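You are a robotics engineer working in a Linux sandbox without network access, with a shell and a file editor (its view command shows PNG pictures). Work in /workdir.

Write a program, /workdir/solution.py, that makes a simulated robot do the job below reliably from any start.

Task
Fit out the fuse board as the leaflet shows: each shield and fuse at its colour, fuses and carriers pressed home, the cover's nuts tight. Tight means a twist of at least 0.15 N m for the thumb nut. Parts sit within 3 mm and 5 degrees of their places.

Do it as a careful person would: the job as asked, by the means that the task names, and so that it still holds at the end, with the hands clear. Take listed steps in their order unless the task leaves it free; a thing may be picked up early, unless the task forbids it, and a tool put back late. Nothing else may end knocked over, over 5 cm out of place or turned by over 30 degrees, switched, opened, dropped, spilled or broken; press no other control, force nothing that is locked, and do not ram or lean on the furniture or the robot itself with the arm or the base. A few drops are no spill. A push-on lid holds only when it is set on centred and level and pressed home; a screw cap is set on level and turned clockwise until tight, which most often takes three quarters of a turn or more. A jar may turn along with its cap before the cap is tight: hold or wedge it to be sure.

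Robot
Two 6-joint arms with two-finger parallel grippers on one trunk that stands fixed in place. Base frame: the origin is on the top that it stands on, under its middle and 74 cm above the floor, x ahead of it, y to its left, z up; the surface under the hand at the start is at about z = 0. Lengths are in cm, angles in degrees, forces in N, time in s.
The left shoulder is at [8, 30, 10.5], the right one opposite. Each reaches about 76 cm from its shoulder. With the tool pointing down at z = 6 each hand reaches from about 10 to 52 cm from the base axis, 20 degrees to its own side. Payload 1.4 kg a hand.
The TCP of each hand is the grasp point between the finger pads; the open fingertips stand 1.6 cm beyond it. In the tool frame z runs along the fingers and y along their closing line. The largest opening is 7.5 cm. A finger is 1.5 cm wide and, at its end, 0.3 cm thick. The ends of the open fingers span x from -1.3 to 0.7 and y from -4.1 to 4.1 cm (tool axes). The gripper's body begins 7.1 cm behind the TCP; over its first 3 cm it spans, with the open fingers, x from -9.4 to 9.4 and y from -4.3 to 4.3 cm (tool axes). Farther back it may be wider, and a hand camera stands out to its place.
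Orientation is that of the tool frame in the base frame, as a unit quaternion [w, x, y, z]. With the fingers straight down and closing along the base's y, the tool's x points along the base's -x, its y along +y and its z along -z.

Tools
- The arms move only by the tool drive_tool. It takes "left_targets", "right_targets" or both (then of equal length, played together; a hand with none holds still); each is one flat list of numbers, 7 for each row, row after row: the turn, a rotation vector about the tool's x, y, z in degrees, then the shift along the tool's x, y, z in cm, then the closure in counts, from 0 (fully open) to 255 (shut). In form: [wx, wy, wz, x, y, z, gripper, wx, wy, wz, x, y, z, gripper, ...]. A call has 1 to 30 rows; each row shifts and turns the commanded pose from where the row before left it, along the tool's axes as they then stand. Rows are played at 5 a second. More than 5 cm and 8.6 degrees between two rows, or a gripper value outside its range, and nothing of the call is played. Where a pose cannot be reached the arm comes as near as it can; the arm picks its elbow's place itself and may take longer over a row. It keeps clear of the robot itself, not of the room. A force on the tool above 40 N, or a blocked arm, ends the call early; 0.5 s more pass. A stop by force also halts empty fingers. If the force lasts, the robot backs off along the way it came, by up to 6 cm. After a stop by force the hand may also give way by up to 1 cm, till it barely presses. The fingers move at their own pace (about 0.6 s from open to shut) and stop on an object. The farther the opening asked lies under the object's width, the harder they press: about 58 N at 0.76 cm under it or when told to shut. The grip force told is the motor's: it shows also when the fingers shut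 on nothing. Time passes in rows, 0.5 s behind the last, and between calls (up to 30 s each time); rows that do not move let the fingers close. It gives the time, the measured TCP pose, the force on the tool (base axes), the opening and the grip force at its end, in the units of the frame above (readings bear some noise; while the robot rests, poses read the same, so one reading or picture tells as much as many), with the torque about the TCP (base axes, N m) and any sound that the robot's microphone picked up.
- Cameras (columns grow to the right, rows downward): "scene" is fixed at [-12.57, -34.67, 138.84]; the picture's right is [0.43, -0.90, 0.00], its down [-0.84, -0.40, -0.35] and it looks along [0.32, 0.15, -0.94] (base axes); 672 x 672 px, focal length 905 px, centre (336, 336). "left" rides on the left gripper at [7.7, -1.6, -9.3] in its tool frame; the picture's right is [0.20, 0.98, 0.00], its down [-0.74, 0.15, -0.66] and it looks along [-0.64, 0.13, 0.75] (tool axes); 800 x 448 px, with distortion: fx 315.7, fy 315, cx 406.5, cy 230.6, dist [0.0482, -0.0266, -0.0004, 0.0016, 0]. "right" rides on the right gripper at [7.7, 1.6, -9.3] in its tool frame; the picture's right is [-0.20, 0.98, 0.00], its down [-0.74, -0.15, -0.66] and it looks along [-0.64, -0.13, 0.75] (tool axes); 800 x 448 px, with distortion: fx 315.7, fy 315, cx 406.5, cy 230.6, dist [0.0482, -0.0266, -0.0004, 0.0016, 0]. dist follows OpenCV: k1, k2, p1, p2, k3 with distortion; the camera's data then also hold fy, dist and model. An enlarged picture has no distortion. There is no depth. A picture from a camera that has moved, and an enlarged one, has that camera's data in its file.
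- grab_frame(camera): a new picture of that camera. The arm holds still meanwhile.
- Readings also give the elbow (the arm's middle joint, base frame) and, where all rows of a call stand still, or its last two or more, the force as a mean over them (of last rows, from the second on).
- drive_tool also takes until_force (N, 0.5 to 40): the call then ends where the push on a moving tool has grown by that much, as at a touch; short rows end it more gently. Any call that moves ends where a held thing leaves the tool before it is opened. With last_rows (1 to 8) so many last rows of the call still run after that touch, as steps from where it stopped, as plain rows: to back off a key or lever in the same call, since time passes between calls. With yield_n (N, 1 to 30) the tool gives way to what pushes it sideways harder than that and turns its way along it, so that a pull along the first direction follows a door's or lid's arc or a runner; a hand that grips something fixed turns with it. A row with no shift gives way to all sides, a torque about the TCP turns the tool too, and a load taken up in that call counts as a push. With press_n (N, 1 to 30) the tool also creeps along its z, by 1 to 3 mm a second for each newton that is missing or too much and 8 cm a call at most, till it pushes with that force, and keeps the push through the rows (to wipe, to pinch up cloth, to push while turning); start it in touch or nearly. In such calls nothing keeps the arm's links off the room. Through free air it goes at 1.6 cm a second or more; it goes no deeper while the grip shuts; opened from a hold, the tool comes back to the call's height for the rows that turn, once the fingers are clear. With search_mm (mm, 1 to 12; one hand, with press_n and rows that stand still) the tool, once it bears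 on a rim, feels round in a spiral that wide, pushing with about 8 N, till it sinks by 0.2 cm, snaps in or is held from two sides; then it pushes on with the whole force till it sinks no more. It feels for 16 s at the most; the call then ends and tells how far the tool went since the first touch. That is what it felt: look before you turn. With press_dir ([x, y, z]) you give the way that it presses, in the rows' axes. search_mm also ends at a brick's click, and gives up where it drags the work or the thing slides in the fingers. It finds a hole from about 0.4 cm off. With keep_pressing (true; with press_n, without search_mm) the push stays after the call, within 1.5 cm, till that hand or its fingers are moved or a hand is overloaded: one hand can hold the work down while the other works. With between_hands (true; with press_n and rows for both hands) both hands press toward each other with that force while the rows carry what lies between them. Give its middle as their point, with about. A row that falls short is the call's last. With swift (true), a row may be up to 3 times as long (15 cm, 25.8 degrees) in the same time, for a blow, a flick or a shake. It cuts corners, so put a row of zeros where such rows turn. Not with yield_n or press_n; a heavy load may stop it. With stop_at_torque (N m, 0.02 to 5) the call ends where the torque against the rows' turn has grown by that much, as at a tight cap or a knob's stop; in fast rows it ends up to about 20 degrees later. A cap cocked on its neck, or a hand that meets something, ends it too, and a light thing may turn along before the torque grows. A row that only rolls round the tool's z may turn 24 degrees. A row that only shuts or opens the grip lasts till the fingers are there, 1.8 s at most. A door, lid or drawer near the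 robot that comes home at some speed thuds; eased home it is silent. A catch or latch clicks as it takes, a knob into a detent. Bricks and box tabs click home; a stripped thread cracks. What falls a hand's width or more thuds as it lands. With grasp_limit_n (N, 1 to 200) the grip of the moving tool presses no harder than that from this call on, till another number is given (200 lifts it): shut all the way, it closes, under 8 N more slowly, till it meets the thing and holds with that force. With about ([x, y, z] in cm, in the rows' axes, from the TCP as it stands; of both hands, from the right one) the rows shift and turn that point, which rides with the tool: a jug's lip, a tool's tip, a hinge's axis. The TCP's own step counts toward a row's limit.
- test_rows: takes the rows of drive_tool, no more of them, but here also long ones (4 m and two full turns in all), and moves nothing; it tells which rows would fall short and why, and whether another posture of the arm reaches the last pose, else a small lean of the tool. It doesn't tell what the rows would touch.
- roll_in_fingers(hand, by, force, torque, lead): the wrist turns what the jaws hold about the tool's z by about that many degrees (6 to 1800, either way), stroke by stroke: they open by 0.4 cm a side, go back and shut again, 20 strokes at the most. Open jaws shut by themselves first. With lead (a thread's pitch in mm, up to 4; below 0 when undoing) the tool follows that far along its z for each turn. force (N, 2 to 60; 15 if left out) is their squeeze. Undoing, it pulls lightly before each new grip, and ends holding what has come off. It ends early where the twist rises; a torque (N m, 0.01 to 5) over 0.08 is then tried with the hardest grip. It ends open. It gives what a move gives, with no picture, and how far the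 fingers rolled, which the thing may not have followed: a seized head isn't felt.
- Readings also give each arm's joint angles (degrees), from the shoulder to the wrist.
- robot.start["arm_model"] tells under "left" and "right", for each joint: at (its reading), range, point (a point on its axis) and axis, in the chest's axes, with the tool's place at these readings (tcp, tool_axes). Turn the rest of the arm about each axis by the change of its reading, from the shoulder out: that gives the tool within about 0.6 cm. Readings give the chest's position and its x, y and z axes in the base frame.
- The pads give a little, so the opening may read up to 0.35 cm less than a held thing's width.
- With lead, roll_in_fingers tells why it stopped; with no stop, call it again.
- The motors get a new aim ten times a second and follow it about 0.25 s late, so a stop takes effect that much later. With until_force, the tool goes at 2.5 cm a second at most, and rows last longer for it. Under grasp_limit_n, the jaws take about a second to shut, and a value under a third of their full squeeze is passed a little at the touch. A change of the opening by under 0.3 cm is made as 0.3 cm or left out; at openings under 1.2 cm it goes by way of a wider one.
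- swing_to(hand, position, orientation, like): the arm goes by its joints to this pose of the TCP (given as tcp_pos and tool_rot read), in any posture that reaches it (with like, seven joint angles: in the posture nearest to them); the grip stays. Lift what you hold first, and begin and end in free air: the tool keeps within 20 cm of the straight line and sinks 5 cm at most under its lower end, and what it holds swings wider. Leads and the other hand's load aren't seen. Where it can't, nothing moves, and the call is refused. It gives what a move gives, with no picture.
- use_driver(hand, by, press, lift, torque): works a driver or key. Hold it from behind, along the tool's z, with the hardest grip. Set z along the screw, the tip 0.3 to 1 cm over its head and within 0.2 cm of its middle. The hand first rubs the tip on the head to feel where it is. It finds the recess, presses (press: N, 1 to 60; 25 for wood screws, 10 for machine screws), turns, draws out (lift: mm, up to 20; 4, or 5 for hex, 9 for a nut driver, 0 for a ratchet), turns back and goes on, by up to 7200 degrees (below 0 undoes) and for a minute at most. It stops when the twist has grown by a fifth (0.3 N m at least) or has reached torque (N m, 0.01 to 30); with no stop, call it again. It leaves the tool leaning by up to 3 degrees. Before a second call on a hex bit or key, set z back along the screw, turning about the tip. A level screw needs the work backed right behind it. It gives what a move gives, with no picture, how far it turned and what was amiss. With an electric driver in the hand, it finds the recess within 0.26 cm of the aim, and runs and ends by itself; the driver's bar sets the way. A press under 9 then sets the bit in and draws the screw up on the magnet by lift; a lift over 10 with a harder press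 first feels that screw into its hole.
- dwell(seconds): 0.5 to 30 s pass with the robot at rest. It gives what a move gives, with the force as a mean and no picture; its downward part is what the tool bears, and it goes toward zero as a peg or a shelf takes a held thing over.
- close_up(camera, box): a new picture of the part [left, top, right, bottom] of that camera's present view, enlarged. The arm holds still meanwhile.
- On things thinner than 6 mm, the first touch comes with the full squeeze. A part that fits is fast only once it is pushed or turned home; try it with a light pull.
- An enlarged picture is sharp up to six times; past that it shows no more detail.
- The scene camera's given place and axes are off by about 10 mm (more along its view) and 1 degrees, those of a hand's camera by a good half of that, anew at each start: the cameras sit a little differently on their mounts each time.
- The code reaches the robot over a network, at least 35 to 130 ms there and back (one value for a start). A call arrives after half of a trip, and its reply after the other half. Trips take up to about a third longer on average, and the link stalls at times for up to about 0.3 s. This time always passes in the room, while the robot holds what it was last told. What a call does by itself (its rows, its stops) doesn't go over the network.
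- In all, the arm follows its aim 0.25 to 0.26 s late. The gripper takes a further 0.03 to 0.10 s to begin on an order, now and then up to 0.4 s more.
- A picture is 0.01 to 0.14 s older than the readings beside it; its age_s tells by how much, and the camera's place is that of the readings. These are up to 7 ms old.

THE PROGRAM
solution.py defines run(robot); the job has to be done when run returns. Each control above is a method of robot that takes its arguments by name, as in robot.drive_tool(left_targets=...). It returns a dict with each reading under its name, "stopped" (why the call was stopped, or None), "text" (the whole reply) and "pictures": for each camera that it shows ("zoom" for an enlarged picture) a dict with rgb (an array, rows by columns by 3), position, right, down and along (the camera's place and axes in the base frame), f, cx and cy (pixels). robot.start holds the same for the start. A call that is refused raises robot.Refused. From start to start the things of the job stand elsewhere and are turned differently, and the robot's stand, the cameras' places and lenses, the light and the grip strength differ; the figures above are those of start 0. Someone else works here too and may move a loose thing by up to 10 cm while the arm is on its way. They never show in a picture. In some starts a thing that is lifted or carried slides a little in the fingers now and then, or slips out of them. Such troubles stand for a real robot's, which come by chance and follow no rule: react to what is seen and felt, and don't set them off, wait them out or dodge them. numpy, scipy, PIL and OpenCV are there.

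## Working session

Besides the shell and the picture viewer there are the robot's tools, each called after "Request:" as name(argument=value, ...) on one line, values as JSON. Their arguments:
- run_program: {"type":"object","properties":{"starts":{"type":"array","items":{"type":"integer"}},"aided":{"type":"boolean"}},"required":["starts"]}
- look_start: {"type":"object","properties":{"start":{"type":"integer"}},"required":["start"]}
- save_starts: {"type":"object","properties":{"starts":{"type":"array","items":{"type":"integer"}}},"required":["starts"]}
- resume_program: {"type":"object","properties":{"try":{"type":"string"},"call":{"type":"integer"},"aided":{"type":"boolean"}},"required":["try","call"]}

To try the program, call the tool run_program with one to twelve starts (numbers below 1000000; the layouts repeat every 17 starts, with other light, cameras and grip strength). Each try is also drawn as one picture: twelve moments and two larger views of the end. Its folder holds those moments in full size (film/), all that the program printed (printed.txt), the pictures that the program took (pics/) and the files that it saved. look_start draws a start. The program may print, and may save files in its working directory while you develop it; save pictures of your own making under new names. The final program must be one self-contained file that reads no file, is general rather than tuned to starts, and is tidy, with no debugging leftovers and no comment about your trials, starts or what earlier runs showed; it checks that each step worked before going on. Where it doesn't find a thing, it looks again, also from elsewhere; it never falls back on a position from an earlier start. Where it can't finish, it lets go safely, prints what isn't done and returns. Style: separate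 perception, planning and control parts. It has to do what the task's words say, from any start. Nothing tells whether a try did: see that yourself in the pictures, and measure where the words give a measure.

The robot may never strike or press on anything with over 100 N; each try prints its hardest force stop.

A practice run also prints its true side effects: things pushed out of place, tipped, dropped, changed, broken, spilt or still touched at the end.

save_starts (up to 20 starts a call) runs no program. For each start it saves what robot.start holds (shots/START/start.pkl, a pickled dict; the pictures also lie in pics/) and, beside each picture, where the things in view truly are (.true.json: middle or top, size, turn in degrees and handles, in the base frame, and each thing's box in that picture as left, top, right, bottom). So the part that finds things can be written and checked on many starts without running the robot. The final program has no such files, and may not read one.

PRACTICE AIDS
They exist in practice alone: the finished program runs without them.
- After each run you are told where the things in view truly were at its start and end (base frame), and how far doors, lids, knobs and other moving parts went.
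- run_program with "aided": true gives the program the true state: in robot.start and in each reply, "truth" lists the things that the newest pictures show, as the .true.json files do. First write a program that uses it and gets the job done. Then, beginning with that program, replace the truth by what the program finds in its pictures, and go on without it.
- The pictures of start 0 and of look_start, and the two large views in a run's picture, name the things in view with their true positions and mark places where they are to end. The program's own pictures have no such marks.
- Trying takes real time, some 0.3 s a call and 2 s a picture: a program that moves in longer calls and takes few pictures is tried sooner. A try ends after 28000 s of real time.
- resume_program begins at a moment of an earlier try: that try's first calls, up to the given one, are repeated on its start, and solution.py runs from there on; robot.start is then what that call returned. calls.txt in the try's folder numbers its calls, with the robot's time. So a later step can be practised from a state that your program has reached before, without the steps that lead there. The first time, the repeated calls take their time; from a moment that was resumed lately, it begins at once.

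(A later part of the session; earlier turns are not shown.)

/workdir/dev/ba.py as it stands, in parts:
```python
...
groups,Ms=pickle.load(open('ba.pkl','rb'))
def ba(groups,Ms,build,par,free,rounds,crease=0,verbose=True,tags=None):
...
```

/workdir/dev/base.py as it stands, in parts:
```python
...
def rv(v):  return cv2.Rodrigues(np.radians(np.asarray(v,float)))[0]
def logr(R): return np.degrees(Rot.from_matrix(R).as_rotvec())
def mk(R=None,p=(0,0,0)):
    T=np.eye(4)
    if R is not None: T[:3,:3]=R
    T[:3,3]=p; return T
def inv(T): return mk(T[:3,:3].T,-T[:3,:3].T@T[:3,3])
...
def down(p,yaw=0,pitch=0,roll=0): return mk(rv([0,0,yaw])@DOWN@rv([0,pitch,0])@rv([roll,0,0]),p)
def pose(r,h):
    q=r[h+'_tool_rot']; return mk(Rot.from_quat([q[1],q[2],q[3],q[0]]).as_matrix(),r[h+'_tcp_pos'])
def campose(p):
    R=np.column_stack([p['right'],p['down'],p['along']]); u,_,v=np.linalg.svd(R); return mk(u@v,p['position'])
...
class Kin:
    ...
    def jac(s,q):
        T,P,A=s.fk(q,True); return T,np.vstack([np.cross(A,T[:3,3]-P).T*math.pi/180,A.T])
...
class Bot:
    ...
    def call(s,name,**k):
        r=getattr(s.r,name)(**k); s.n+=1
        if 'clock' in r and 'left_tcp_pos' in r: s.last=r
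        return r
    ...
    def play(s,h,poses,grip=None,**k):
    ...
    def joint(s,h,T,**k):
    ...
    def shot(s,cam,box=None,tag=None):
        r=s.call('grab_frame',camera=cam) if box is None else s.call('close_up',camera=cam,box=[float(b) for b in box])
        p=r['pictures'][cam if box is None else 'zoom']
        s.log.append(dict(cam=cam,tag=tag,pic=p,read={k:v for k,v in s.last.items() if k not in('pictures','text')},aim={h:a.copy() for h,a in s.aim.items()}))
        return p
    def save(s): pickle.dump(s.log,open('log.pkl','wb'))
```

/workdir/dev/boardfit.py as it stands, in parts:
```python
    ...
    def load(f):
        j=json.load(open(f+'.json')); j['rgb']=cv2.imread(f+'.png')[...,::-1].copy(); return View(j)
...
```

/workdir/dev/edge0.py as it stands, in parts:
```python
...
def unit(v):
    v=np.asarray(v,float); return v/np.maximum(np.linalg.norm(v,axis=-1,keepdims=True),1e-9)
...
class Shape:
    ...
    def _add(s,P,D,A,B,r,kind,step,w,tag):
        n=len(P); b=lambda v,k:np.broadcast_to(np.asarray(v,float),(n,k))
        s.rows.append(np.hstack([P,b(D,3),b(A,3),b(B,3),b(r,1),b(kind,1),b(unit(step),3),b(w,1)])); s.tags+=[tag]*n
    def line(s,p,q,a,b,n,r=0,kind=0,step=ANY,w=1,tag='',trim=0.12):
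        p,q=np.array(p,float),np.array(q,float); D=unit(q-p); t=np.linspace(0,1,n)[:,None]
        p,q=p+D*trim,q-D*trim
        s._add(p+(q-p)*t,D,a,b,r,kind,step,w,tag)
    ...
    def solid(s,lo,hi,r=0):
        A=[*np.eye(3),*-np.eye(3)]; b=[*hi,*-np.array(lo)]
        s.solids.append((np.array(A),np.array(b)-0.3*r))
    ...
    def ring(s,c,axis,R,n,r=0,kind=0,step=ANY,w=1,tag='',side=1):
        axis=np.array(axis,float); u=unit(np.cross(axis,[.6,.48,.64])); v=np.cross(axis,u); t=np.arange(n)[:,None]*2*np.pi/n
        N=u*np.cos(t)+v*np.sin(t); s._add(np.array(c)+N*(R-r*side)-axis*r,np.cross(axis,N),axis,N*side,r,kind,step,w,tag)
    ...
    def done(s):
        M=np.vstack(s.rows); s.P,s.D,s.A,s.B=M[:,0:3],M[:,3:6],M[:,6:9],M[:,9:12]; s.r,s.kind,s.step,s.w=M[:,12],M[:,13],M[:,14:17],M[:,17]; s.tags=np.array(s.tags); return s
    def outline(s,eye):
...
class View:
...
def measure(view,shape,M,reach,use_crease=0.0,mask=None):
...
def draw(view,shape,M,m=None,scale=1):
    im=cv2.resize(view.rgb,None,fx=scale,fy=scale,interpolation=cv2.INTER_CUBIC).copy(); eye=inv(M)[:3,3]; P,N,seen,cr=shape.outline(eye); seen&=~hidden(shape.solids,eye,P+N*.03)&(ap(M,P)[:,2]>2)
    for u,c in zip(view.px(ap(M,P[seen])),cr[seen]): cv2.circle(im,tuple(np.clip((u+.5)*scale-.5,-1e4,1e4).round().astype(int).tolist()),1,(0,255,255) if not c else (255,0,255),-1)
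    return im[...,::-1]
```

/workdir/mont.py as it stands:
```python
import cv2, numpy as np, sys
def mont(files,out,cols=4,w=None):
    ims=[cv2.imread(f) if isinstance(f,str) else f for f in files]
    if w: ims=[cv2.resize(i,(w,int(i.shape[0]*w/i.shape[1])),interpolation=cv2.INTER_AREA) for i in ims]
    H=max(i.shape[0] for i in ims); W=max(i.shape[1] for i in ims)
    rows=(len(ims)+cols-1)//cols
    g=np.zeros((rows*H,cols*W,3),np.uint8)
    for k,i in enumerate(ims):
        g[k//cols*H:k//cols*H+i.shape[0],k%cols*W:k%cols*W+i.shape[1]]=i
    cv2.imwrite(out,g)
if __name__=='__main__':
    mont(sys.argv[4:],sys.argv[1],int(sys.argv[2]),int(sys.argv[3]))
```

```bash
cd /workdir
cat >> dev/base.py <<'EOF'
MOUNT={'left':mk(rv([-34.3,-27.98,74.78]),[7.74,-1.6,-9.33]),'right':mk(rv([-29.44,-36.27,96.87]),[7.74,1.6,-9.33])}
def boxat(Q,zoom):
    x=Q[:2]/Q[2]; r2=x@x; u=x*(1+.0482*r2-.0266*r2*r2)*315.5+[406.5,230.6]; h=np.array([400,224])/zoom
    u=np.clip(u,h,np.array([800,448])-h); return [*(u-h),*(u+h)]
EOF
cat > solution.py <<'EOF'
import sys; sys.path.insert(0,'/workdir/dev')
from base import *
def run(robot):
    b=Bot(robot)
    tr={}
    for t in robot.start['truth']: tr.setdefault(t['name'],[]).append(t)
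    for h,names in(('left',['blue fuse shield','red fuse shield','white cartridge fuse','blue cartridge fuse','red cartridge fuse','green cartridge fuse','thumb nut']),('right',['fuse carrier','fuse cover'])):
        sg=1 if h=='left' else -1
        for nm in names:
            t=tr[nm][0]; c=np.array(t['centre']); az=math.degrees(math.atan2(c[1]-30*sg,c[0]-6))
            for dy,pitch,z in((-80,0,5),(-25,10,7),(30,0,5),(85,-10,6)):
                if 'cover' in nm: z+=7
                T=down([c[0],c[1],c[2]+z],az+dy,pitch*(z<10)); T[:3,3]+=T[:3,0]*2
                if b.joint(h,T) is None: continue
                Q=(inv(b.T(h)@MOUNT[h])@np.r_[c,1])[:3]
                b.shot(h,boxat(Q,1.1 if 'cover' in nm else 3 if ('shield' in nm or 'carrier' in nm) else 4),(nm,t))
        b.joint(h,down([22,30*sg,16],0,-5)); b.joint(h,down([4,52*sg,14],90*sg))
        for g in (0,60,120,180,255):
            b.play(h,[b.aim[h]]*3,grip=g); b.shot(h,[0,0,800,448],('finger',g)); b.shot(h,[250,130,570,310],('finger',g))
    b.save()
EOF
```

```text
(no output)
```

Request:
run_program(starts=[2], aided=true)

```text
start 2: the program ran to its end; ended at 120 s after 106 calls; force stops 0; side effects: none; picture: runs/007_start2/film.png
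truly, at the start (base frame, cm): white fuse shield middle [52.4, 21.8, 0.5], turned 101.0 degrees; blue fuse shield middle [41.4, 23.4, 0.5], turned -24.0 degrees; red fuse shield middle [27.5, 34.1, 0.5], turned 4.0 degrees; green fuse shield middle [32.7, 23.5, 0.5], turned -65.0 degrees; fuse cover middle [36.5, -30.5, 2.6], turned -90.0 degrees; white cartridge fuse middle [34.0, 32.5, 0.3], turned 20.0 degrees; blue cartridge fuse middle [27.2, 18.0, 0.5], turned 36.0 degrees; red cartridge fuse middle [18.0, 26.2, 0.6], turned -151.0 degrees; green cartridge fuse middle [11.9, 21.0, 0.8], turned -175.0 degrees; fuse carrier middle [11.9, -7.1, 1.6], turned -96.0 degrees; fuse carrier middle [24.7, -33.1, 1.6], turned 160.0 degrees; fuse carrier middle [29.9, -36.3, 1.6], turned 7.0 degrees; fuse carrier middle [16.4, -23.6, 1.6], turned -152.0 degrees; thumb nut middle [29.2, 44.9, 0.7], turned -65.0 degrees; thumb nut middle [11.5, 38.9, 0.7], turned -26.0 degrees; fuse rest middle [22.9, 22.2, 1.2], turned -86.0 degrees
truly, at the end (base frame, cm): white fuse shield middle [52.4, 21.8, 0.5], turned 101.0 degrees; blue fuse shield middle [41.4, 23.4, 0.5], turned -24.0 degrees; green fuse shield middle [32.7, 23.5, 0.5], turned -65.0 degrees; fuse cover middle [36.5, -30.5, 2.6], turned -90.0 degrees; white cartridge fuse middle [34.0, 32.5, 0.3], turned 20.0 degrees; blue cartridge fuse middle [27.2, 18.0, 0.5], turned 36.0 degrees; red cartridge fuse middle [18.0, 26.2, 0.6], turned -151.0 degrees; green cartridge fuse middle [11.9, 21.0, 0.8], turned -175.0 degrees; fuse carrier middle [11.9, -7.1, 1.6], turned -96.0 degrees; fuse carrier middle [24.7, -33.1, 1.6], turned 160.0 degrees; fuse carrier middle [29.9, -36.3, 1.6], turned 7.0 degrees; fuse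 carrier middle [16.4, -23.6, 1.6], turned -152.0 degrees; thumb nut middle [29.2, 44.9, 0.7], turned -65.0 degrees; thumb nut middle [11.5, 38.9, 0.7], turned -26.0 degrees; fuse rest middle [22.9, 22.2, 1.2], turned -86.0 degrees
```

```bash
cd /workdir; python3 - <<'EOF'
import pickle,sys,glob
from mont import mont
L=pickle.load(open(sorted(glob.glob('runs/*_start2'))[-1]+'/log.pkl','rb'))
print([l['tag'][0][:9] for l in L])
P=[l['pic']['rgb'][...,::-1] for l in L]
mont([P[i] for i in (0,2,8,10,12,16,20,22,24,26,38,40,42,44,35)],'v/a.png',3,660)
EOF
```

```text
['blue fuse', 'blue fuse', 'blue fuse', 'blue fuse', 'red fuse ', 'red fuse ', 'red fuse ', 'red fuse ', 'white car', 'white car', 'white car', 'white car', 'blue cart', 'blue cart', 'blue cart', 'blue cart', 'red cartr', 'red cartr', 'red cartr', 'red cartr', 'green car', 'green car', 'green car', 'green car', 'thumb nut', 'thumb nut', 'thumb nut', 'thumb nut', 'finger', 'finger', 'finger', 'finger', 'finger', 'finger', 'finger', 'finger', 'finger', 'finger', 'fuse carr', 'fuse carr', 'fuse carr', 'fuse carr', 'fuse cove', 'fuse cove', 'fuse cove', 'fuse cove', 'finger', 'finger', 'finger', 'finger', 'finger', 'finger', 'finger', 'finger', 'finger', 'finger']
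```

View /workdir/v/a.png

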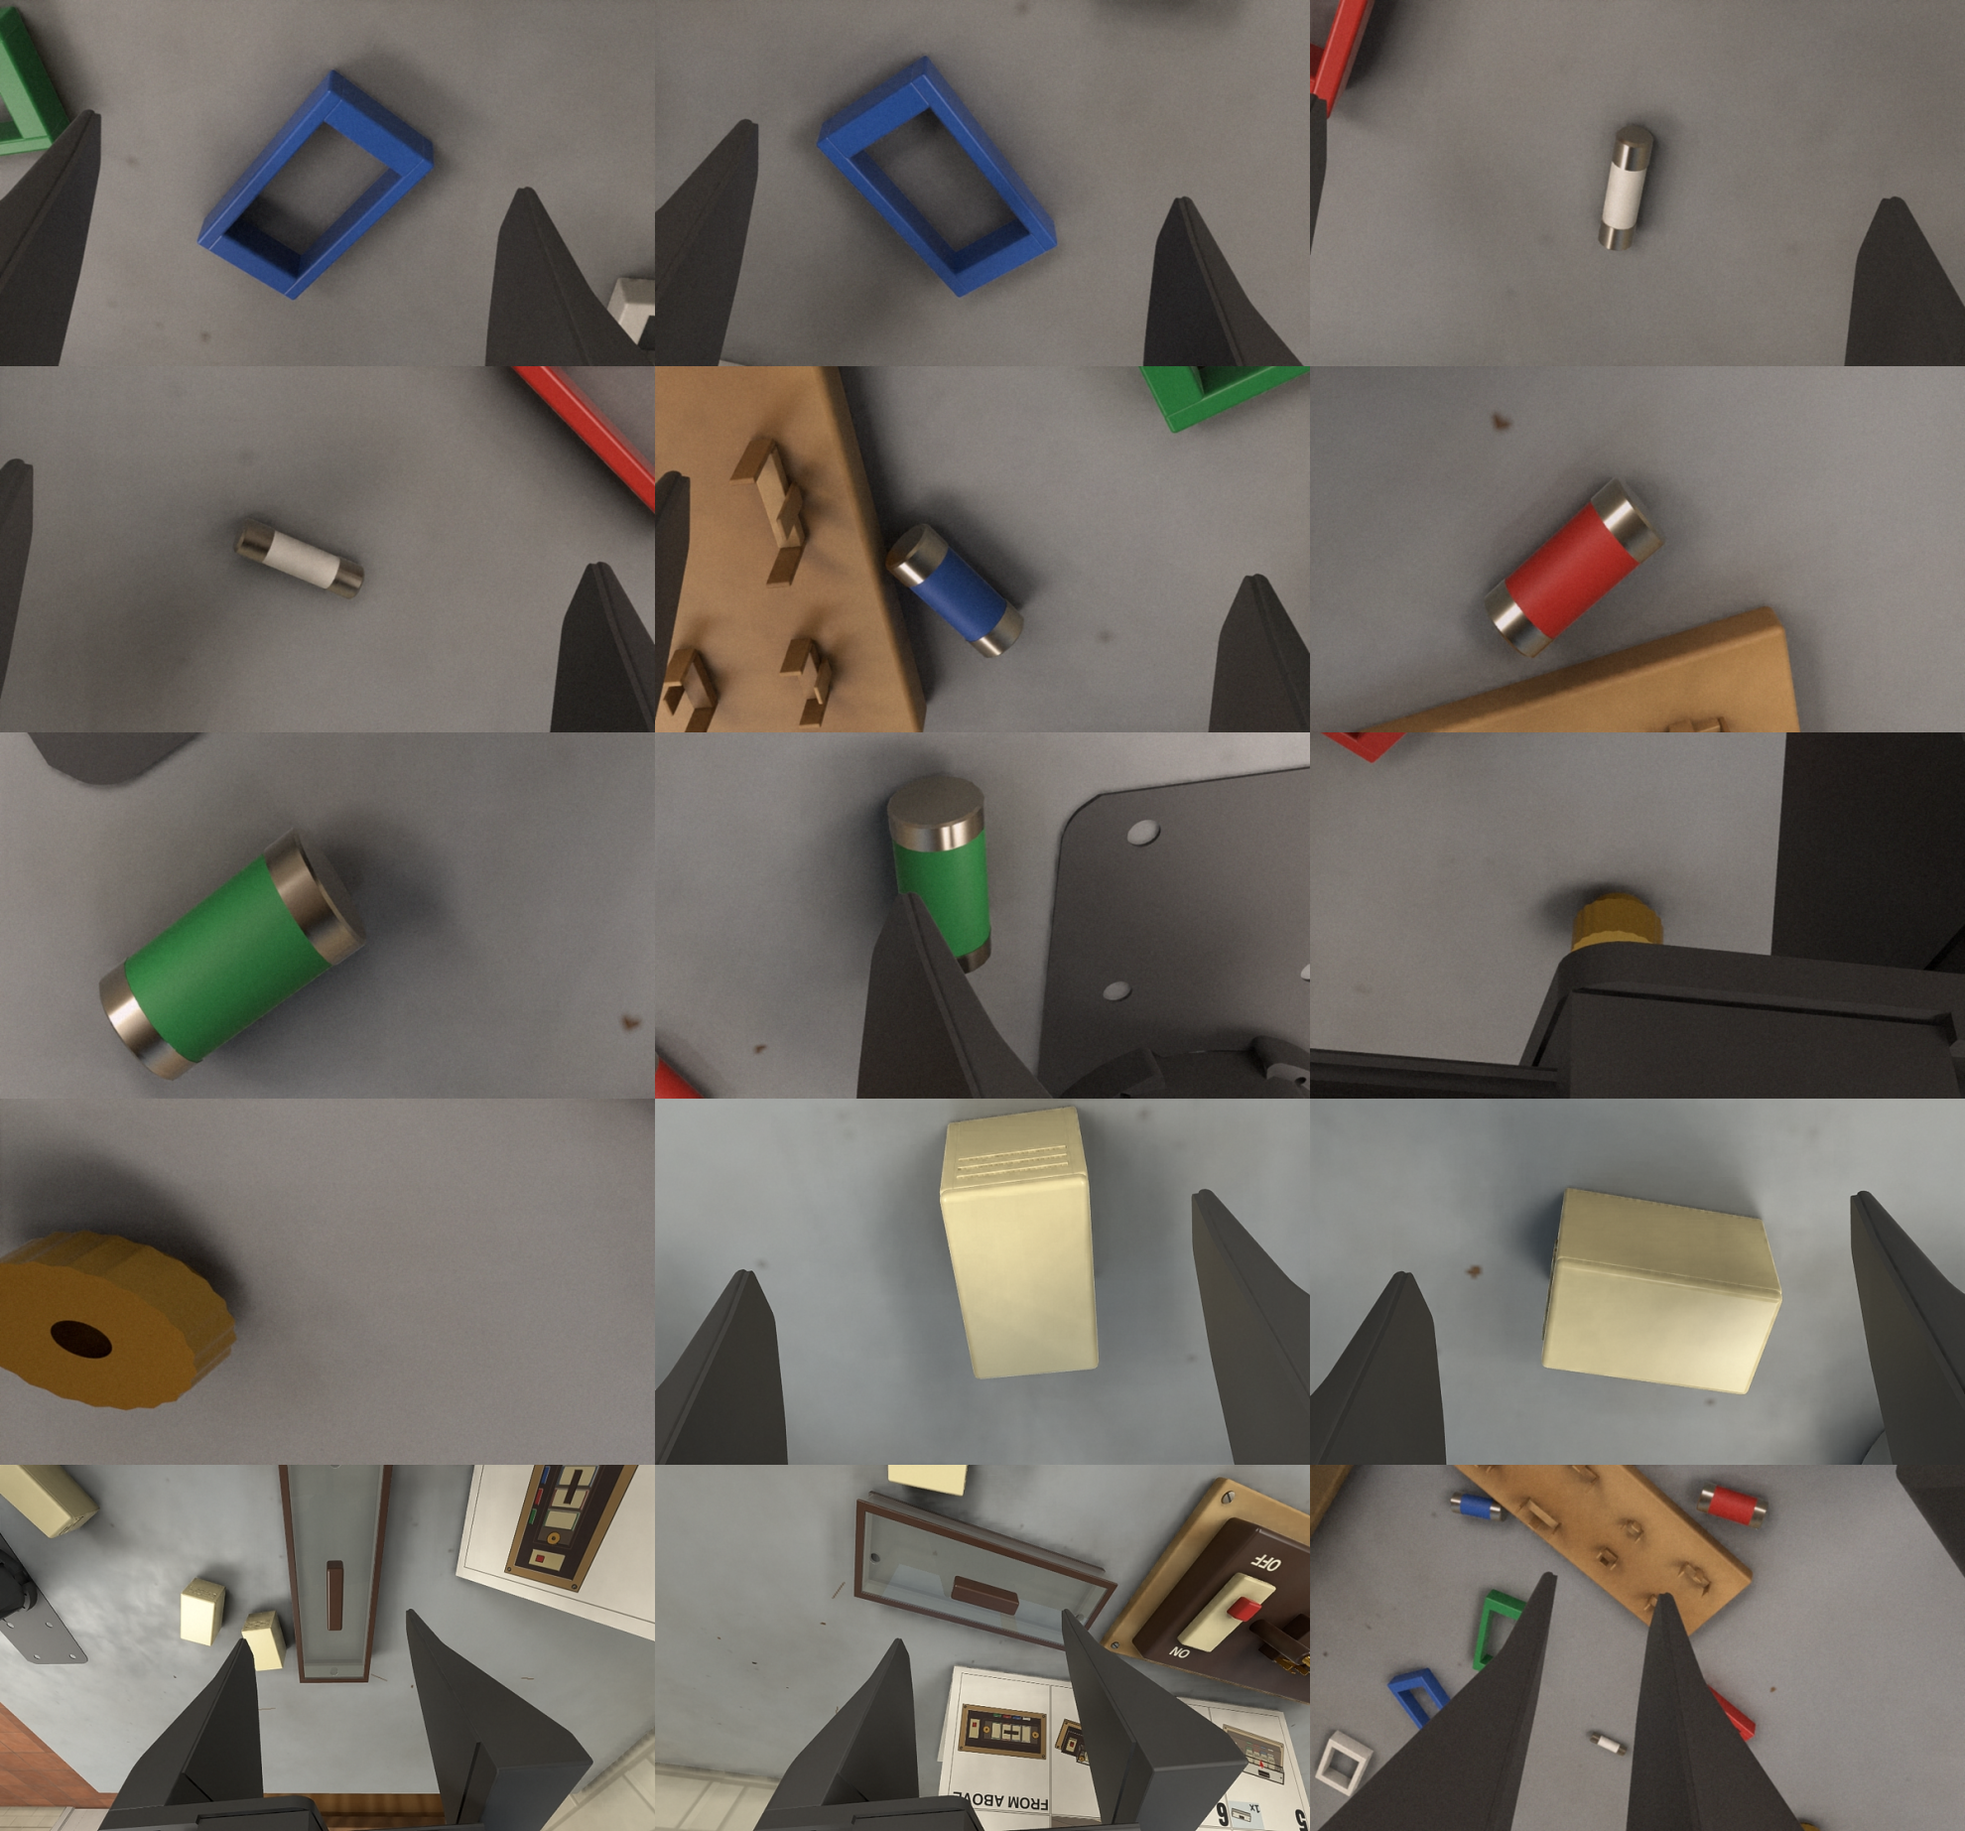

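```bash
cd /workdir/dev; cat > partfit.py <<'EOF'
from ba import *
L=pickle.load(open('/workdir/runs/007_start2/log.pkl','rb'))
CH=dict(blue=(-.5,-.3,.8),red=(.8,-.45,-.4),green=(-.6,.7,-.3),white=(1,1,1))
def shield(p,st=ANY):
    s=Shape(); w,l,h,a,b,r=p['w'],p['l'],p['h'],p['a'],p['b'],p['r']
    s.box((-w,-l,-h),(w,l,h),(12,20,4),r,st); s.solids=[]
    for k in(-1,1):
        s.solid((min(k*a,k*w),-l,-h),(max(k*a,k*w),l,h),r); s.solid((-w,min(k*b,k*l),-h),(w,max(k*b,k*l),h),r)
        for z in(-1,1):
            s.line((k*(a+r),-b,z*(h-r)),(k*(a+r),b,z*(h-r)),EZ*z,-k*EX,14,r,0,st); s.line((-a,k*(b+r),z*(h-r)),(a,k*(b+r),z*(h-r)),EZ*z,-k*EY,8,r,0,st)
    return s.done()
def fuse(p,st):
    s=Shape(); R,Rb,l,b=p['R'],p['Rb'],p['l'],p['b']
    s.rod((0,-b,0),(0,b,0),Rb,14,st)
    for k in(-1,1):
        s.rod((0,k*b,0),(0,k*l,0),R,3,w=.5); s.ring((0,k*l,0),EY*k,R,24,.05,w=.5)
        t=np.arange(32)[:,None]*np.pi/16; N=EX*np.cos(t)+EZ*np.sin(t); s._add(N*R+EY*k*b,np.cross(EY,N),N,EY*k,0,1,st,1,'')
    return s.done()
def carrier(p):
    s=Shape(); s.box((-p['w'],-p['l'],-p['h']),(p['w'],p['l'],p['h']),(12,20,14),p['r'],(.6,.55,-.3)); return s.done()
def cover(p):
    s=Shape(); st=(-.3,-.68,-.68); l,w,z,a,b,t=p['l'],p['w'],p['z'],p['a'],p['b'],p['t']
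    s.box((-l,-w,z-t),(l,w,z),(40,14,0),0,st); s.solids=[]
    for k in(-1,1):
        s.solid((min(k*a,k*l),-w,z-t),(max(k*a,k*l),w,z)); s.solid((-l,min(k*b,k*w),z-t),(l,max(k*b,k*w),z))
        s.line((k*a,-b,z),(k*a,b,z),EZ,-k*EX,12,0,1,st); s.line((-a,k*b,z),(a,k*b,z),EZ,-k*EY,36,0,1,st)
        s.ring((k*p['hx'],0,z),EZ,p['hr'],16,0,1,side=-1,w=.5)
    n=len(s.solids); s.box((-p['l2'],-p['w2'],0),(p['l2'],p['w2'],p['z2']),(30,10,0),0,st,w=.5); del s.solids[n:]
    s.box((-p['hl'],-p['hw'],z),(p['hl'],p['hw'],p['hz']),(14,4,4),.15,st)
    return s.done()
def run(idx,build,par,free,maskf,z0=None,rounds=(10,8,6,4,3,3),crease=0):
    S=build(par); G=[];Ms=[]; rng=np.random.default_rng(0)
    for i in idx:
        v=View(L[i]['pic']); t=L[i]['tag'][1]; c=np.array(t['centre'],float)
        if z0 is not None: c[2]=z0
        M0=inv(v.T)@mk(rv([0,0,t['yaw']]),c); best=None
        if maskf:
            n,l,stt,cen=cv2.connectedComponentsWithStats(maskf(v.im+5).astype(np.uint8)); u=v.px(M0[:3,3]); k=min([k for k in range(1,n) if stt[k,4]>600],key=lambda k:np.linalg.norm(cen[k]-u))
            M0[:3,3]=unit(np.r_[(cen[k]-v.c)/v.f,1])*np.linalg.norm(M0[:3,3])
        for k in range(10):
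            M=M0.copy(); M[:3,3]+=rng.normal(0,.15 if maskf else .5,3)*(k>0); M,ms=fit([v],S,M,(30,20,12,8,5,3),(1,1,1,4,4,4))
            if not ms: continue
            m=ms[0][1]; a=((np.abs(m['e'])<1.5)&m['good']).mean()
            if best is None or a>best[0]: best=(a,M)
        if best[0]>.4: G.append([v]);Ms.append(best[1])
    par=ba(G,Ms,build,par,free,rounds,crease); S=build(par)
    print('   z',np.array([(g[0].T@M)[2,3] for g,M in zip(G,Ms)]))
    return [draw(g[0],S,M) for g,M in zip(G,Ms)]
blue=lambda f:f[...,2]>1.5*f[...,0]; red=lambda f:f[...,0]>2.1*f[...,1]; green=lambda f:f[...,1]>1.3*f[...,0]; white=lambda f:f.min(2)>1.3*np.median(f)
cream=lambda f:(f[...,0]>1.15*f[...,2])&(f[...,1]>1.15*f[...,2])
ims=[]
P=dict(w=1.45,l=2.65,h=.5,a=1.05,b=1.95,r=.05)
ims+=run(range(0,4),lambda p:shield(p,CH['blue']),P,['w','h','a','b','r'],blue)[:1]
run(range(4,8),lambda p:shield(p,CH['red']),P,['w','h','a','b','r'],red)
for i,nm,R,l,mf in((8,'white',.3175,1.15,white),(12,'blue',.516,1.3,blue),(16,'red',.635,1.45,red),(20,'green',.833,1.75,green)):
    ims+=run(range(i,i+4),lambda p:fuse(p,CH[nm]),dict(R=R,Rb=R-.02,l=l,b=l-.5),['R','Rb','b'],mf)[1:2]
ims+=run(range(38,42),carrier,dict(w=1.35,l=2.3,h=1.625,r=.12),['w','h','r'],cream)[:1]
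ims+=run(range(42,46),cover,dict(l=9.5,w=3.3,z=3.7,a=9.0,b=2.8,t=.1,hx=8.3,hr=.33,l2=9.6,w2=3.4,z2=.5,hl=2.2,hw=.5,hz=5.2),['l','w','z','a','b','t','hx','hr','w2','z2','hl','hw','hz'],None,0)[:3]
mont(ims,'/workdir/v/a.png',3,660)
EOF
python3 partfit.py
```

```text
median 0.06821324176352982 w=1.448(3) h=0.501(7) a=1.071(6) b=1.970(9) r=0.088(18)
   z [-0.08 -0.43 -0.18  0.02]
median 0.06476946101311504 w=1.447(2) h=0.502(7) a=1.067(4) b=1.971(7) r=0.089(15)
   z [-0.06 -0.41 -0.18  0.02]
median 0.13743926149737573 R=0.302(3) Rb=0.290(1) b=0.621(3)
   z [ 0.43 -0.06  0.09  0.35]
median 0.19603949660126144 R=0.521(4) Rb=0.500(2) b=0.789(3)
   z [-0.11 -0.57 -0.29 -0.09]
median 0.11721792143635432 R=0.630(3) Rb=0.615(2) b=0.928(3)
   z [-0.19 -0.33  0.04  0.  ]
median 0.203488306352129 R=0.840(4) Rb=0.810(2) b=1.241(3)
   z [-0.07 -0.33 -0.01 -0.01]
median 0.0755009352268929 w=1.357(3) h=1.568(9) r=0.048(19)
   z [1.78 1.75 1.8  1.74]
median 0.15186948362023964 l=9.469(33) w=3.377(15) z=3.293(89) a=8.896(31) b=2.832(12) t=-0.094(43) hx=8.121(31) hr=0.338(10) w2=3.387(14) z2=-0.185(113) hl=2.413(13) hw=0.554(7) hz=5.127(98)
   z [0.17 0.14 0.16 0.37]
```

View /workdir/v/a.png

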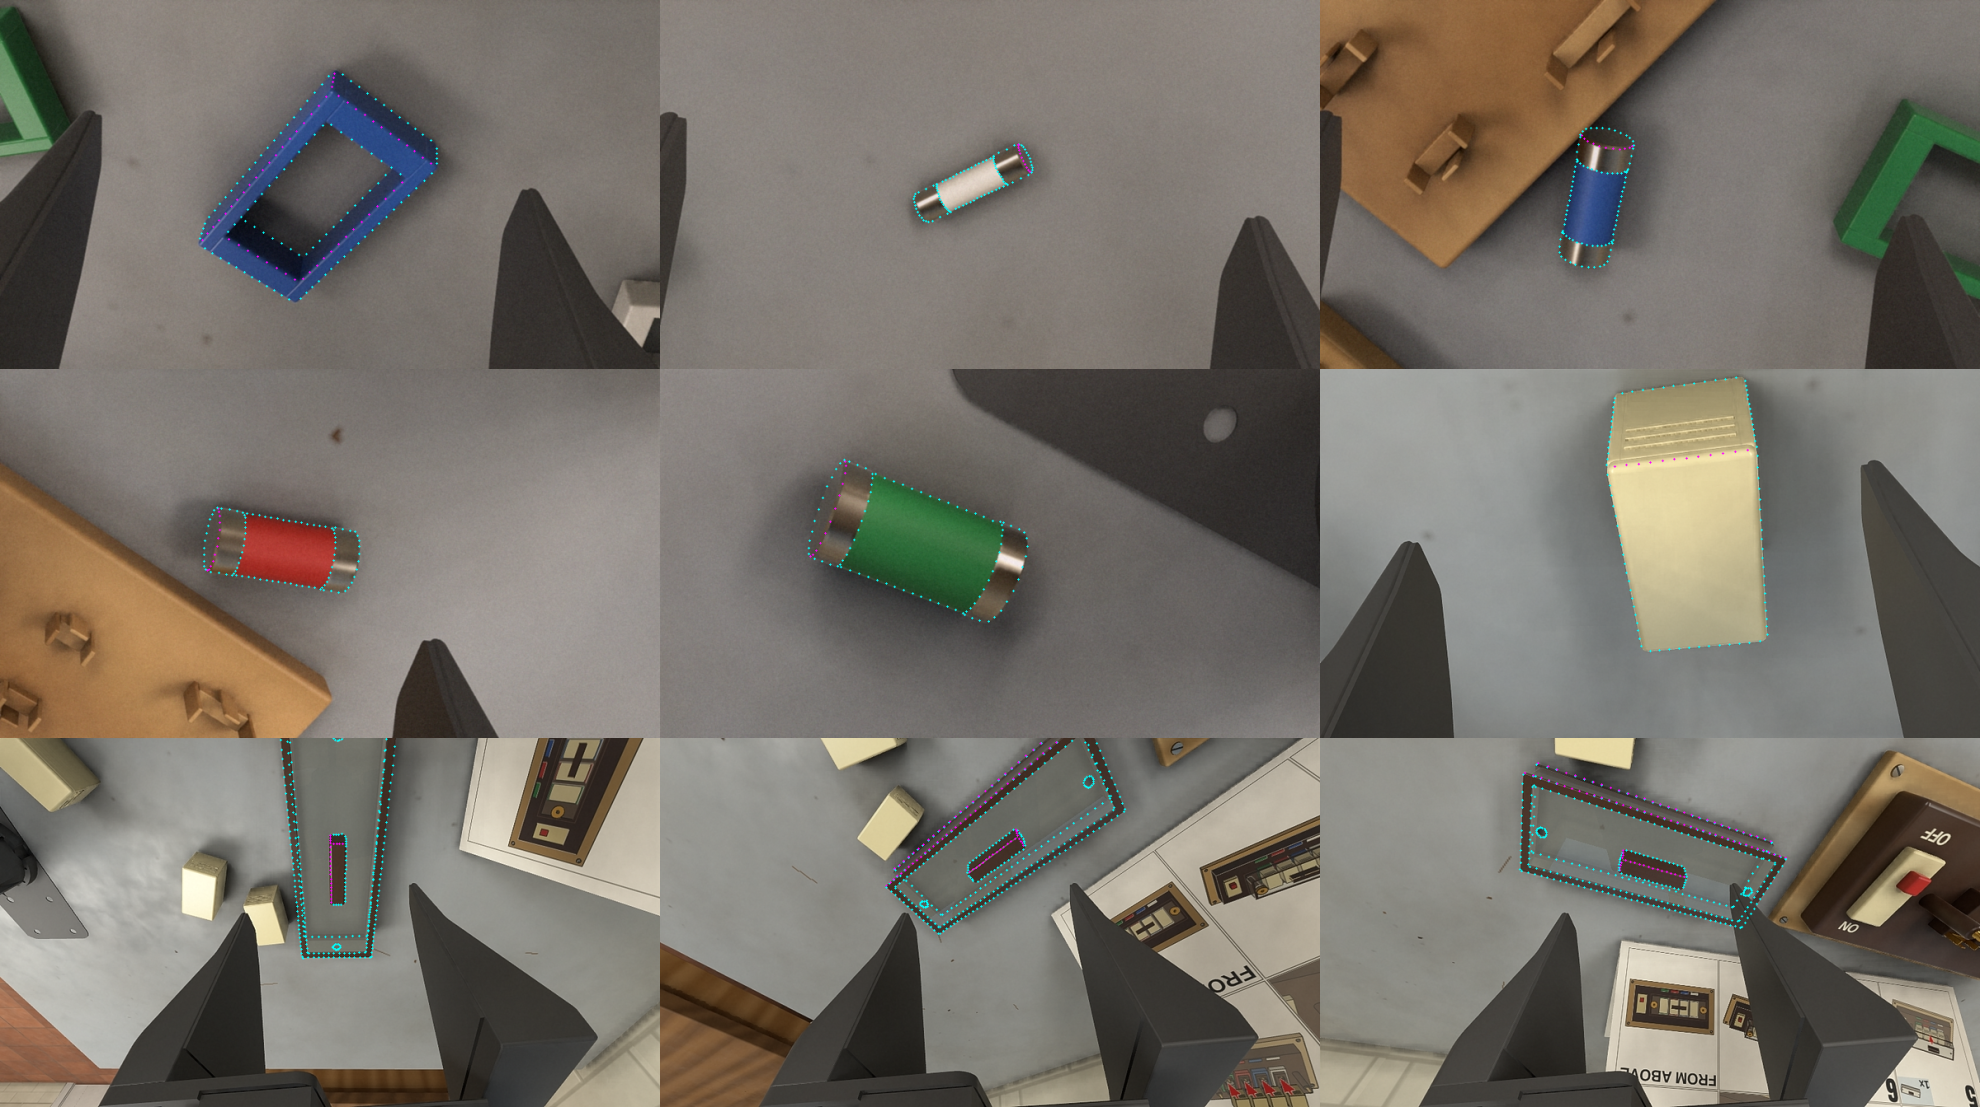

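```bash
cd /workdir/dev; cat > fingerfit.py <<'EOF'
from ba import *
L=pickle.load(open('/workdir/runs/007_start2/log.pkl','rb'))
st=pickle.load(open('/workdir/shots/2/start.pkl','rb'))
K6=pickle.load(open('kobs.pkl','rb'))
for h in K6:
    Xs=[inv(pose(l['read'],h))@campose(l['pic']) for l,M,a in K6[h]]
    print(h,np.round(np.median([X[:3,3] for X in Xs],0),3).tolist(),np.round(np.median([logr(X[:3,:3]) for X in Xs],0),2).tolist(),np.std([X[:3,3] for X in Xs],0))
off={'left':[0.59,0.23,-0.77,0.22,-0.01,-0.19],'right':[-0.06,0.45,0.04,-0.38,-0.39,-0.31]}
FP=dict(xf0=.6,xf1=.9,xb0=-.5,xb1=-1.3,zb1=0.2,xb2=-4.0,t0=.3,t1=.8,z1=-1.0,t2=3.0,zbot=1.6,zb0=1.6,xo0=.6,xo1=.7,xo2=.9)
def fingers(p,w):
    s=Shape(); st=(-1,-1,-1)
    for k in(-1,1):
        P=lambda x,t,z:(x,k*(w/2+t),z)
        s.line(P(p['xf0'],0,p['zbot']-.1),P(p['xf1'],0,-5),-k*EY,EX,30,0,0,st,tag='front')
        s.line(P(p['xf0']-.1,0,p['zbot']),P(p['xb0'],0,p['zb0']),-k*EY,EZ,8,0,0,st,tag='bottom')
        s.line(P(p['xb0'],0,p['zb0']-.1),P(p['xb1'],0,p['zb1']),-k*EY,unit((-1,0,.6)),10,0,0,st,tag='back')
        s.line(P(p['xb1'],0,p['zb1']),P(p['xb2'],0,-4),-k*EY,unit((-1,0,.6)),20,0,0,st,tag='back')
        s.line(P(p['xo0'],p['t0'],p['zbot']-.1),P(p['xo1'],p['t1'],p['z1']),unit((0,k,.2)),EX,16,0,0,st,tag='outer')
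        s.line(P(p['xo1'],p['t1'],p['z1']),P(p['xo2'],p['t2'],-5),unit((0,k,.5)),EX,16,0,0,st,tag='outer')
        s.line(P(p['xf0'],0.03,p['zbot']),P(p['xf0'],.2,p['zbot']),EZ,EX,3,0,0,st,tag='tip',trim=0)
    return s.done()
if __name__=='__main__':
    V={h:[(View(l['pic']),7.5*(1-l['tag'][1]/255)) for l in L if l['cam']==h and l['tag'][0]=='finger'] for h in off}
    M={h:inv(MOUNT[h]@mk(rv(off[h][3:]),off[h][:3])) for h in off}
    mont([draw(V[h][k][0],fingers(FP,V[h][k][1]),M[h]) for h in off for k in(0,3)],'/workdir/v/a.png',2,800)
EOF
python3 fingerfit.py
```

```text
left [7.814, -1.566, -9.257] [-34.29, -28.0, 74.73] [0.05 0.07 0.02]
right [7.775, 1.602, -9.428] [-29.5, -36.23, 96.87] [0.05 0.03 0.02]
```

View /workdir/v/a.png

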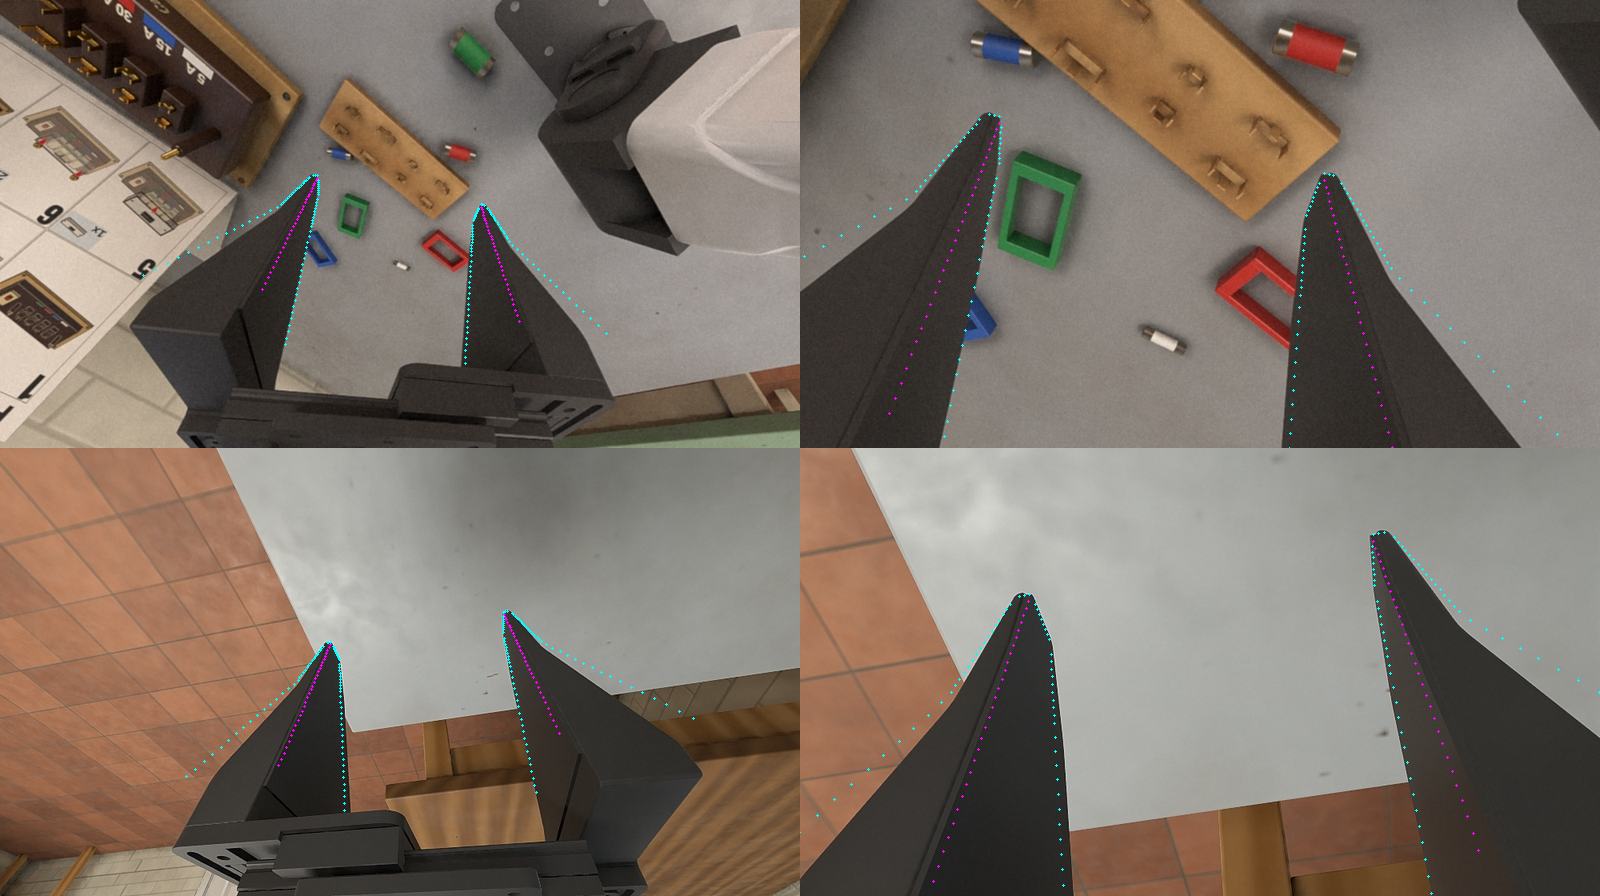

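```bash
cd /workdir/dev; cat > fingerfit2.py <<'EOF'
from fingerfit import *
FP=dict(xf0=.6,xf1=.7,xb0=-.5,xb2=-3.6,yb2=0.0,t0=.3,t1=.6,z1=-1.0,t2=1.8,zb0=1.6,xo0=.6,xo1=.6,xo2=.6,tipz=1.6,tipx=.6,xb3=-5,yb3=.1)
def fingers(p,w):
    s=Shape(); st=(-1,-1,-1)
    for k in(-1,1):
        P=lambda x,t,z:(x,k*(w/2+t),z)
        s.line(P(p['xf0'],0,1.4),P(p['xf1'],0,-1),-k*EY,EX,12,0,0,st,tag='front')
        s.line(P(.45,0,1.6),P(p['xb0'],0,p['zb0']),-k*EY,EZ,8,0,0,st,tag='bottom')
        s.line(P(p['xb0'],0,p['zb0']-.05),P(p['xb2'],p['yb2'],-4),-k*EY,unit((-1,0,.6)),30,0,0,st,tag='back')
        s.line(P(p['xo0'],p['t0'],1.4),P(p['xo1'],p['t1'],p['z1']),unit((0,k,.2)),EX,16,0,0,st,tag='outer')
        s.line(P(p['xo1'],p['t1'],p['z1']),P(p['xo2'],p['t2'],-4.5),unit((0,k,.4)),EX,16,0,0,st,tag='outer')
        s.line(P(p['tipx'],0.08,p['tipz']),P(p['tipx'],.2,p['tipz']),EZ,EX,3,0,0,st,tag='tip',trim=0)
    return s.done()
V={h:[(View(l['pic']),7.5*(1-l['tag'][1]/255)) for l in L if l['cam']==h and l['tag'][0]=='finger'] for h in off}
M0={h:inv(MOUNT[h]@mk(rv(off[h][3:]),off[h][:3])) for h in off}; M=dict(M0)
free=list(FP); par=dict(FP); n=len(free); N=n+12+1; dw=0
for reach in(16,12,8,6,4,3,3):
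    Js=[];es=[];ws=[];tg=[]
    for k,h in enumerate(off):
        eye=inv(M[h])[:3,3]
        for v,w in V[h]:
            if w<1: continue
            S=fingers(par,w+dw); m=measure(v,S,M[h],reach); P0=S.outline(eye)[0]; Jp=jac(v,M[h],m['P'],m['n']); Jf=np.zeros((len(Jp),N)); Jf[:,n+6*k:n+6*k+6]=Jp
            for a,nm in enumerate(free): Jf[:,a]=(Jp[:,:3]*((fingers({**par,nm:par[nm]+1e-3},w+dw).outline(eye)[0]-P0)/1e-3)[m['i']]).sum(1)
            Js.append(Jf);es.append(m['d']);ws.append(m['w']);tg+=list(S.tags[m['i']])
    Jf=np.vstack(Js);e=np.concatenate(es);w0=np.concatenate(ws);x=np.zeros(N);tg=np.array(tg)
    W0=np.r_[np.ones(n)*30,[200,200,200,20,20,20]*2,1]; x0=np.r_[[par[f]-FP[f] for f in free],np.concatenate([np.r_[(inv(M0[h])@M[h])[:3,3],logr((inv(M0[h])@M[h])[:3,:3])] for h in off]),0]
    for it in range(8):
        sc=max(.7,reach*.5*.7**it); r=e-Jf@x; w=w0/(1+(r/sc)**2)**2/sc**2; H=Jf.T@(Jf*w[:,None])+np.diag(W0); x=np.linalg.solve(H,Jf.T@(w*e)-W0*x0)
    for a,nm in enumerate(free): par[nm]+=x[a]
    for k,h in enumerate(off): d=x[n+6*k:n+6*k+6]; M[h]=M[h]@mk(rv(d[3:]),d[:3])
print({k:round(float(v),3) for k,v in par.items()},x0[n:],{str(t):round(float(np.median(np.abs(r[(tg==t)&(w0>.2)]))),2) for t in set(tg)})
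mont([draw(V[h][k][0],fingers(par,V[h][k][1]),M[h]) for h in off for k in(3,7)],'/workdir/v/a.png',2,800)
EOF
python3 fingerfit2.py; cd ..; cat > solution.py <<'EOF'
import sys; sys.path.insert(0,'/workdir/dev')
from base import *
def run(robot):
    b=Bot(robot); h='right'; K=b.kin[h]; D=[]
    def rec(tag,pr=True):
        r=b.last; D.append((tag,b.aim[h].copy(),{k:v for k,v in r.items() if k!='pictures'}))
        if pr: print(tag,'aim',b.aim[h][:3,3],'pos',r[h+'_tcp_pos'],r[h+'_tool_rot'],r.get(h+'_mean force',r[h+'_ft_force']),r['stopped'],[l for l in r['text'].split('\n') if not l.startswith(('left','right_','chest','clock','right joints'))])
    def swing(T):
        q=Rot.from_matrix(T[:3,:3]).as_quat(); b.call('swing_to',hand=h,position=list(map(float,T[:3,3])),orientation=[float(q[3]),*map(float,q[:3])]); b.aim[h]=T
    for P,yaw in(((35,-45,0),0),((20,-50,0),40),((45,-48,0),-100)):
        swing(down(np.add(P,[0,0,8]),yaw)); rec('swing')
        b.line(h,down(np.add(P,[0,0,2.6]),yaw),grip=255); rec('above',0)
        for z in np.r_[np.arange(2.2,-0.7,-.3),np.arange(-.2,2.7,.4)]:
            b.play(h,[down(np.add(P,[0,0,z]),yaw)]*3); rec('z',yaw==0 and z<2)
    P=(35,-45,0); b.line(h,down(np.add(P,[0,0,8]),-100)); swing(down(np.add(P,[0,0,4])))
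    b.line(h,down(np.add(P,[0,0,0])),step=.3,until_force=4); rec('until')
    b.play(h,[b.aim[h]]*3); rec('still')
    b.play(h,[b.aim[h]]*10,press_n=20); rec('press20')
    b.play(h,[b.aim[h]]*3); rec('still')
    b.line(h,mk(None,[0,0,3])@b.aim[h]); rec('up3')
    swing(down(np.add(P,[0,0,5]))); rec('swing')
    b.joint(h,down([15,-22,6],20)); rec('near'); b.joint(h,down([12,-38,5],-50)); rec('near2');  b.joint(h,down([25,-45,8],-20)); rec('back')
    pickle.dump(D,open('D.pkl','wb'))
EOF
```

```text
left [7.814, -1.566, -9.257] [-34.29, -28.0, 74.73] [0.05 0.07 0.02]
right [7.775, 1.602, -9.428] [-29.5, -36.23, 96.87] [0.05 0.03 0.02]
{'xf0': 0.713, 'xf1': 0.648, 'xb0': -0.798, 'xb2': -5.033, 'yb2': 0.17, 't0': 0.323, 't1': 0.765, 'z1': -1.188, 't2': 2.126, 'zb0': 1.427, 'xo0': 0.698, 'xo1': 0.732, 'xo2': 0.763, 'tipz': 1.624, 'tipx': 0.652, 'xb3': -5.0, 'yb3': 0.1} [-0.06 -0.03 -0.01  0.11 -0.01  0.11 -0.11 -0.02  0.1  -0.21  0.29 -0.07  0.  ] {'outer': 0.22, 'tip': 0.33, 'front': 0.19, 'back': 0.38, 'bottom': 0.37}
```

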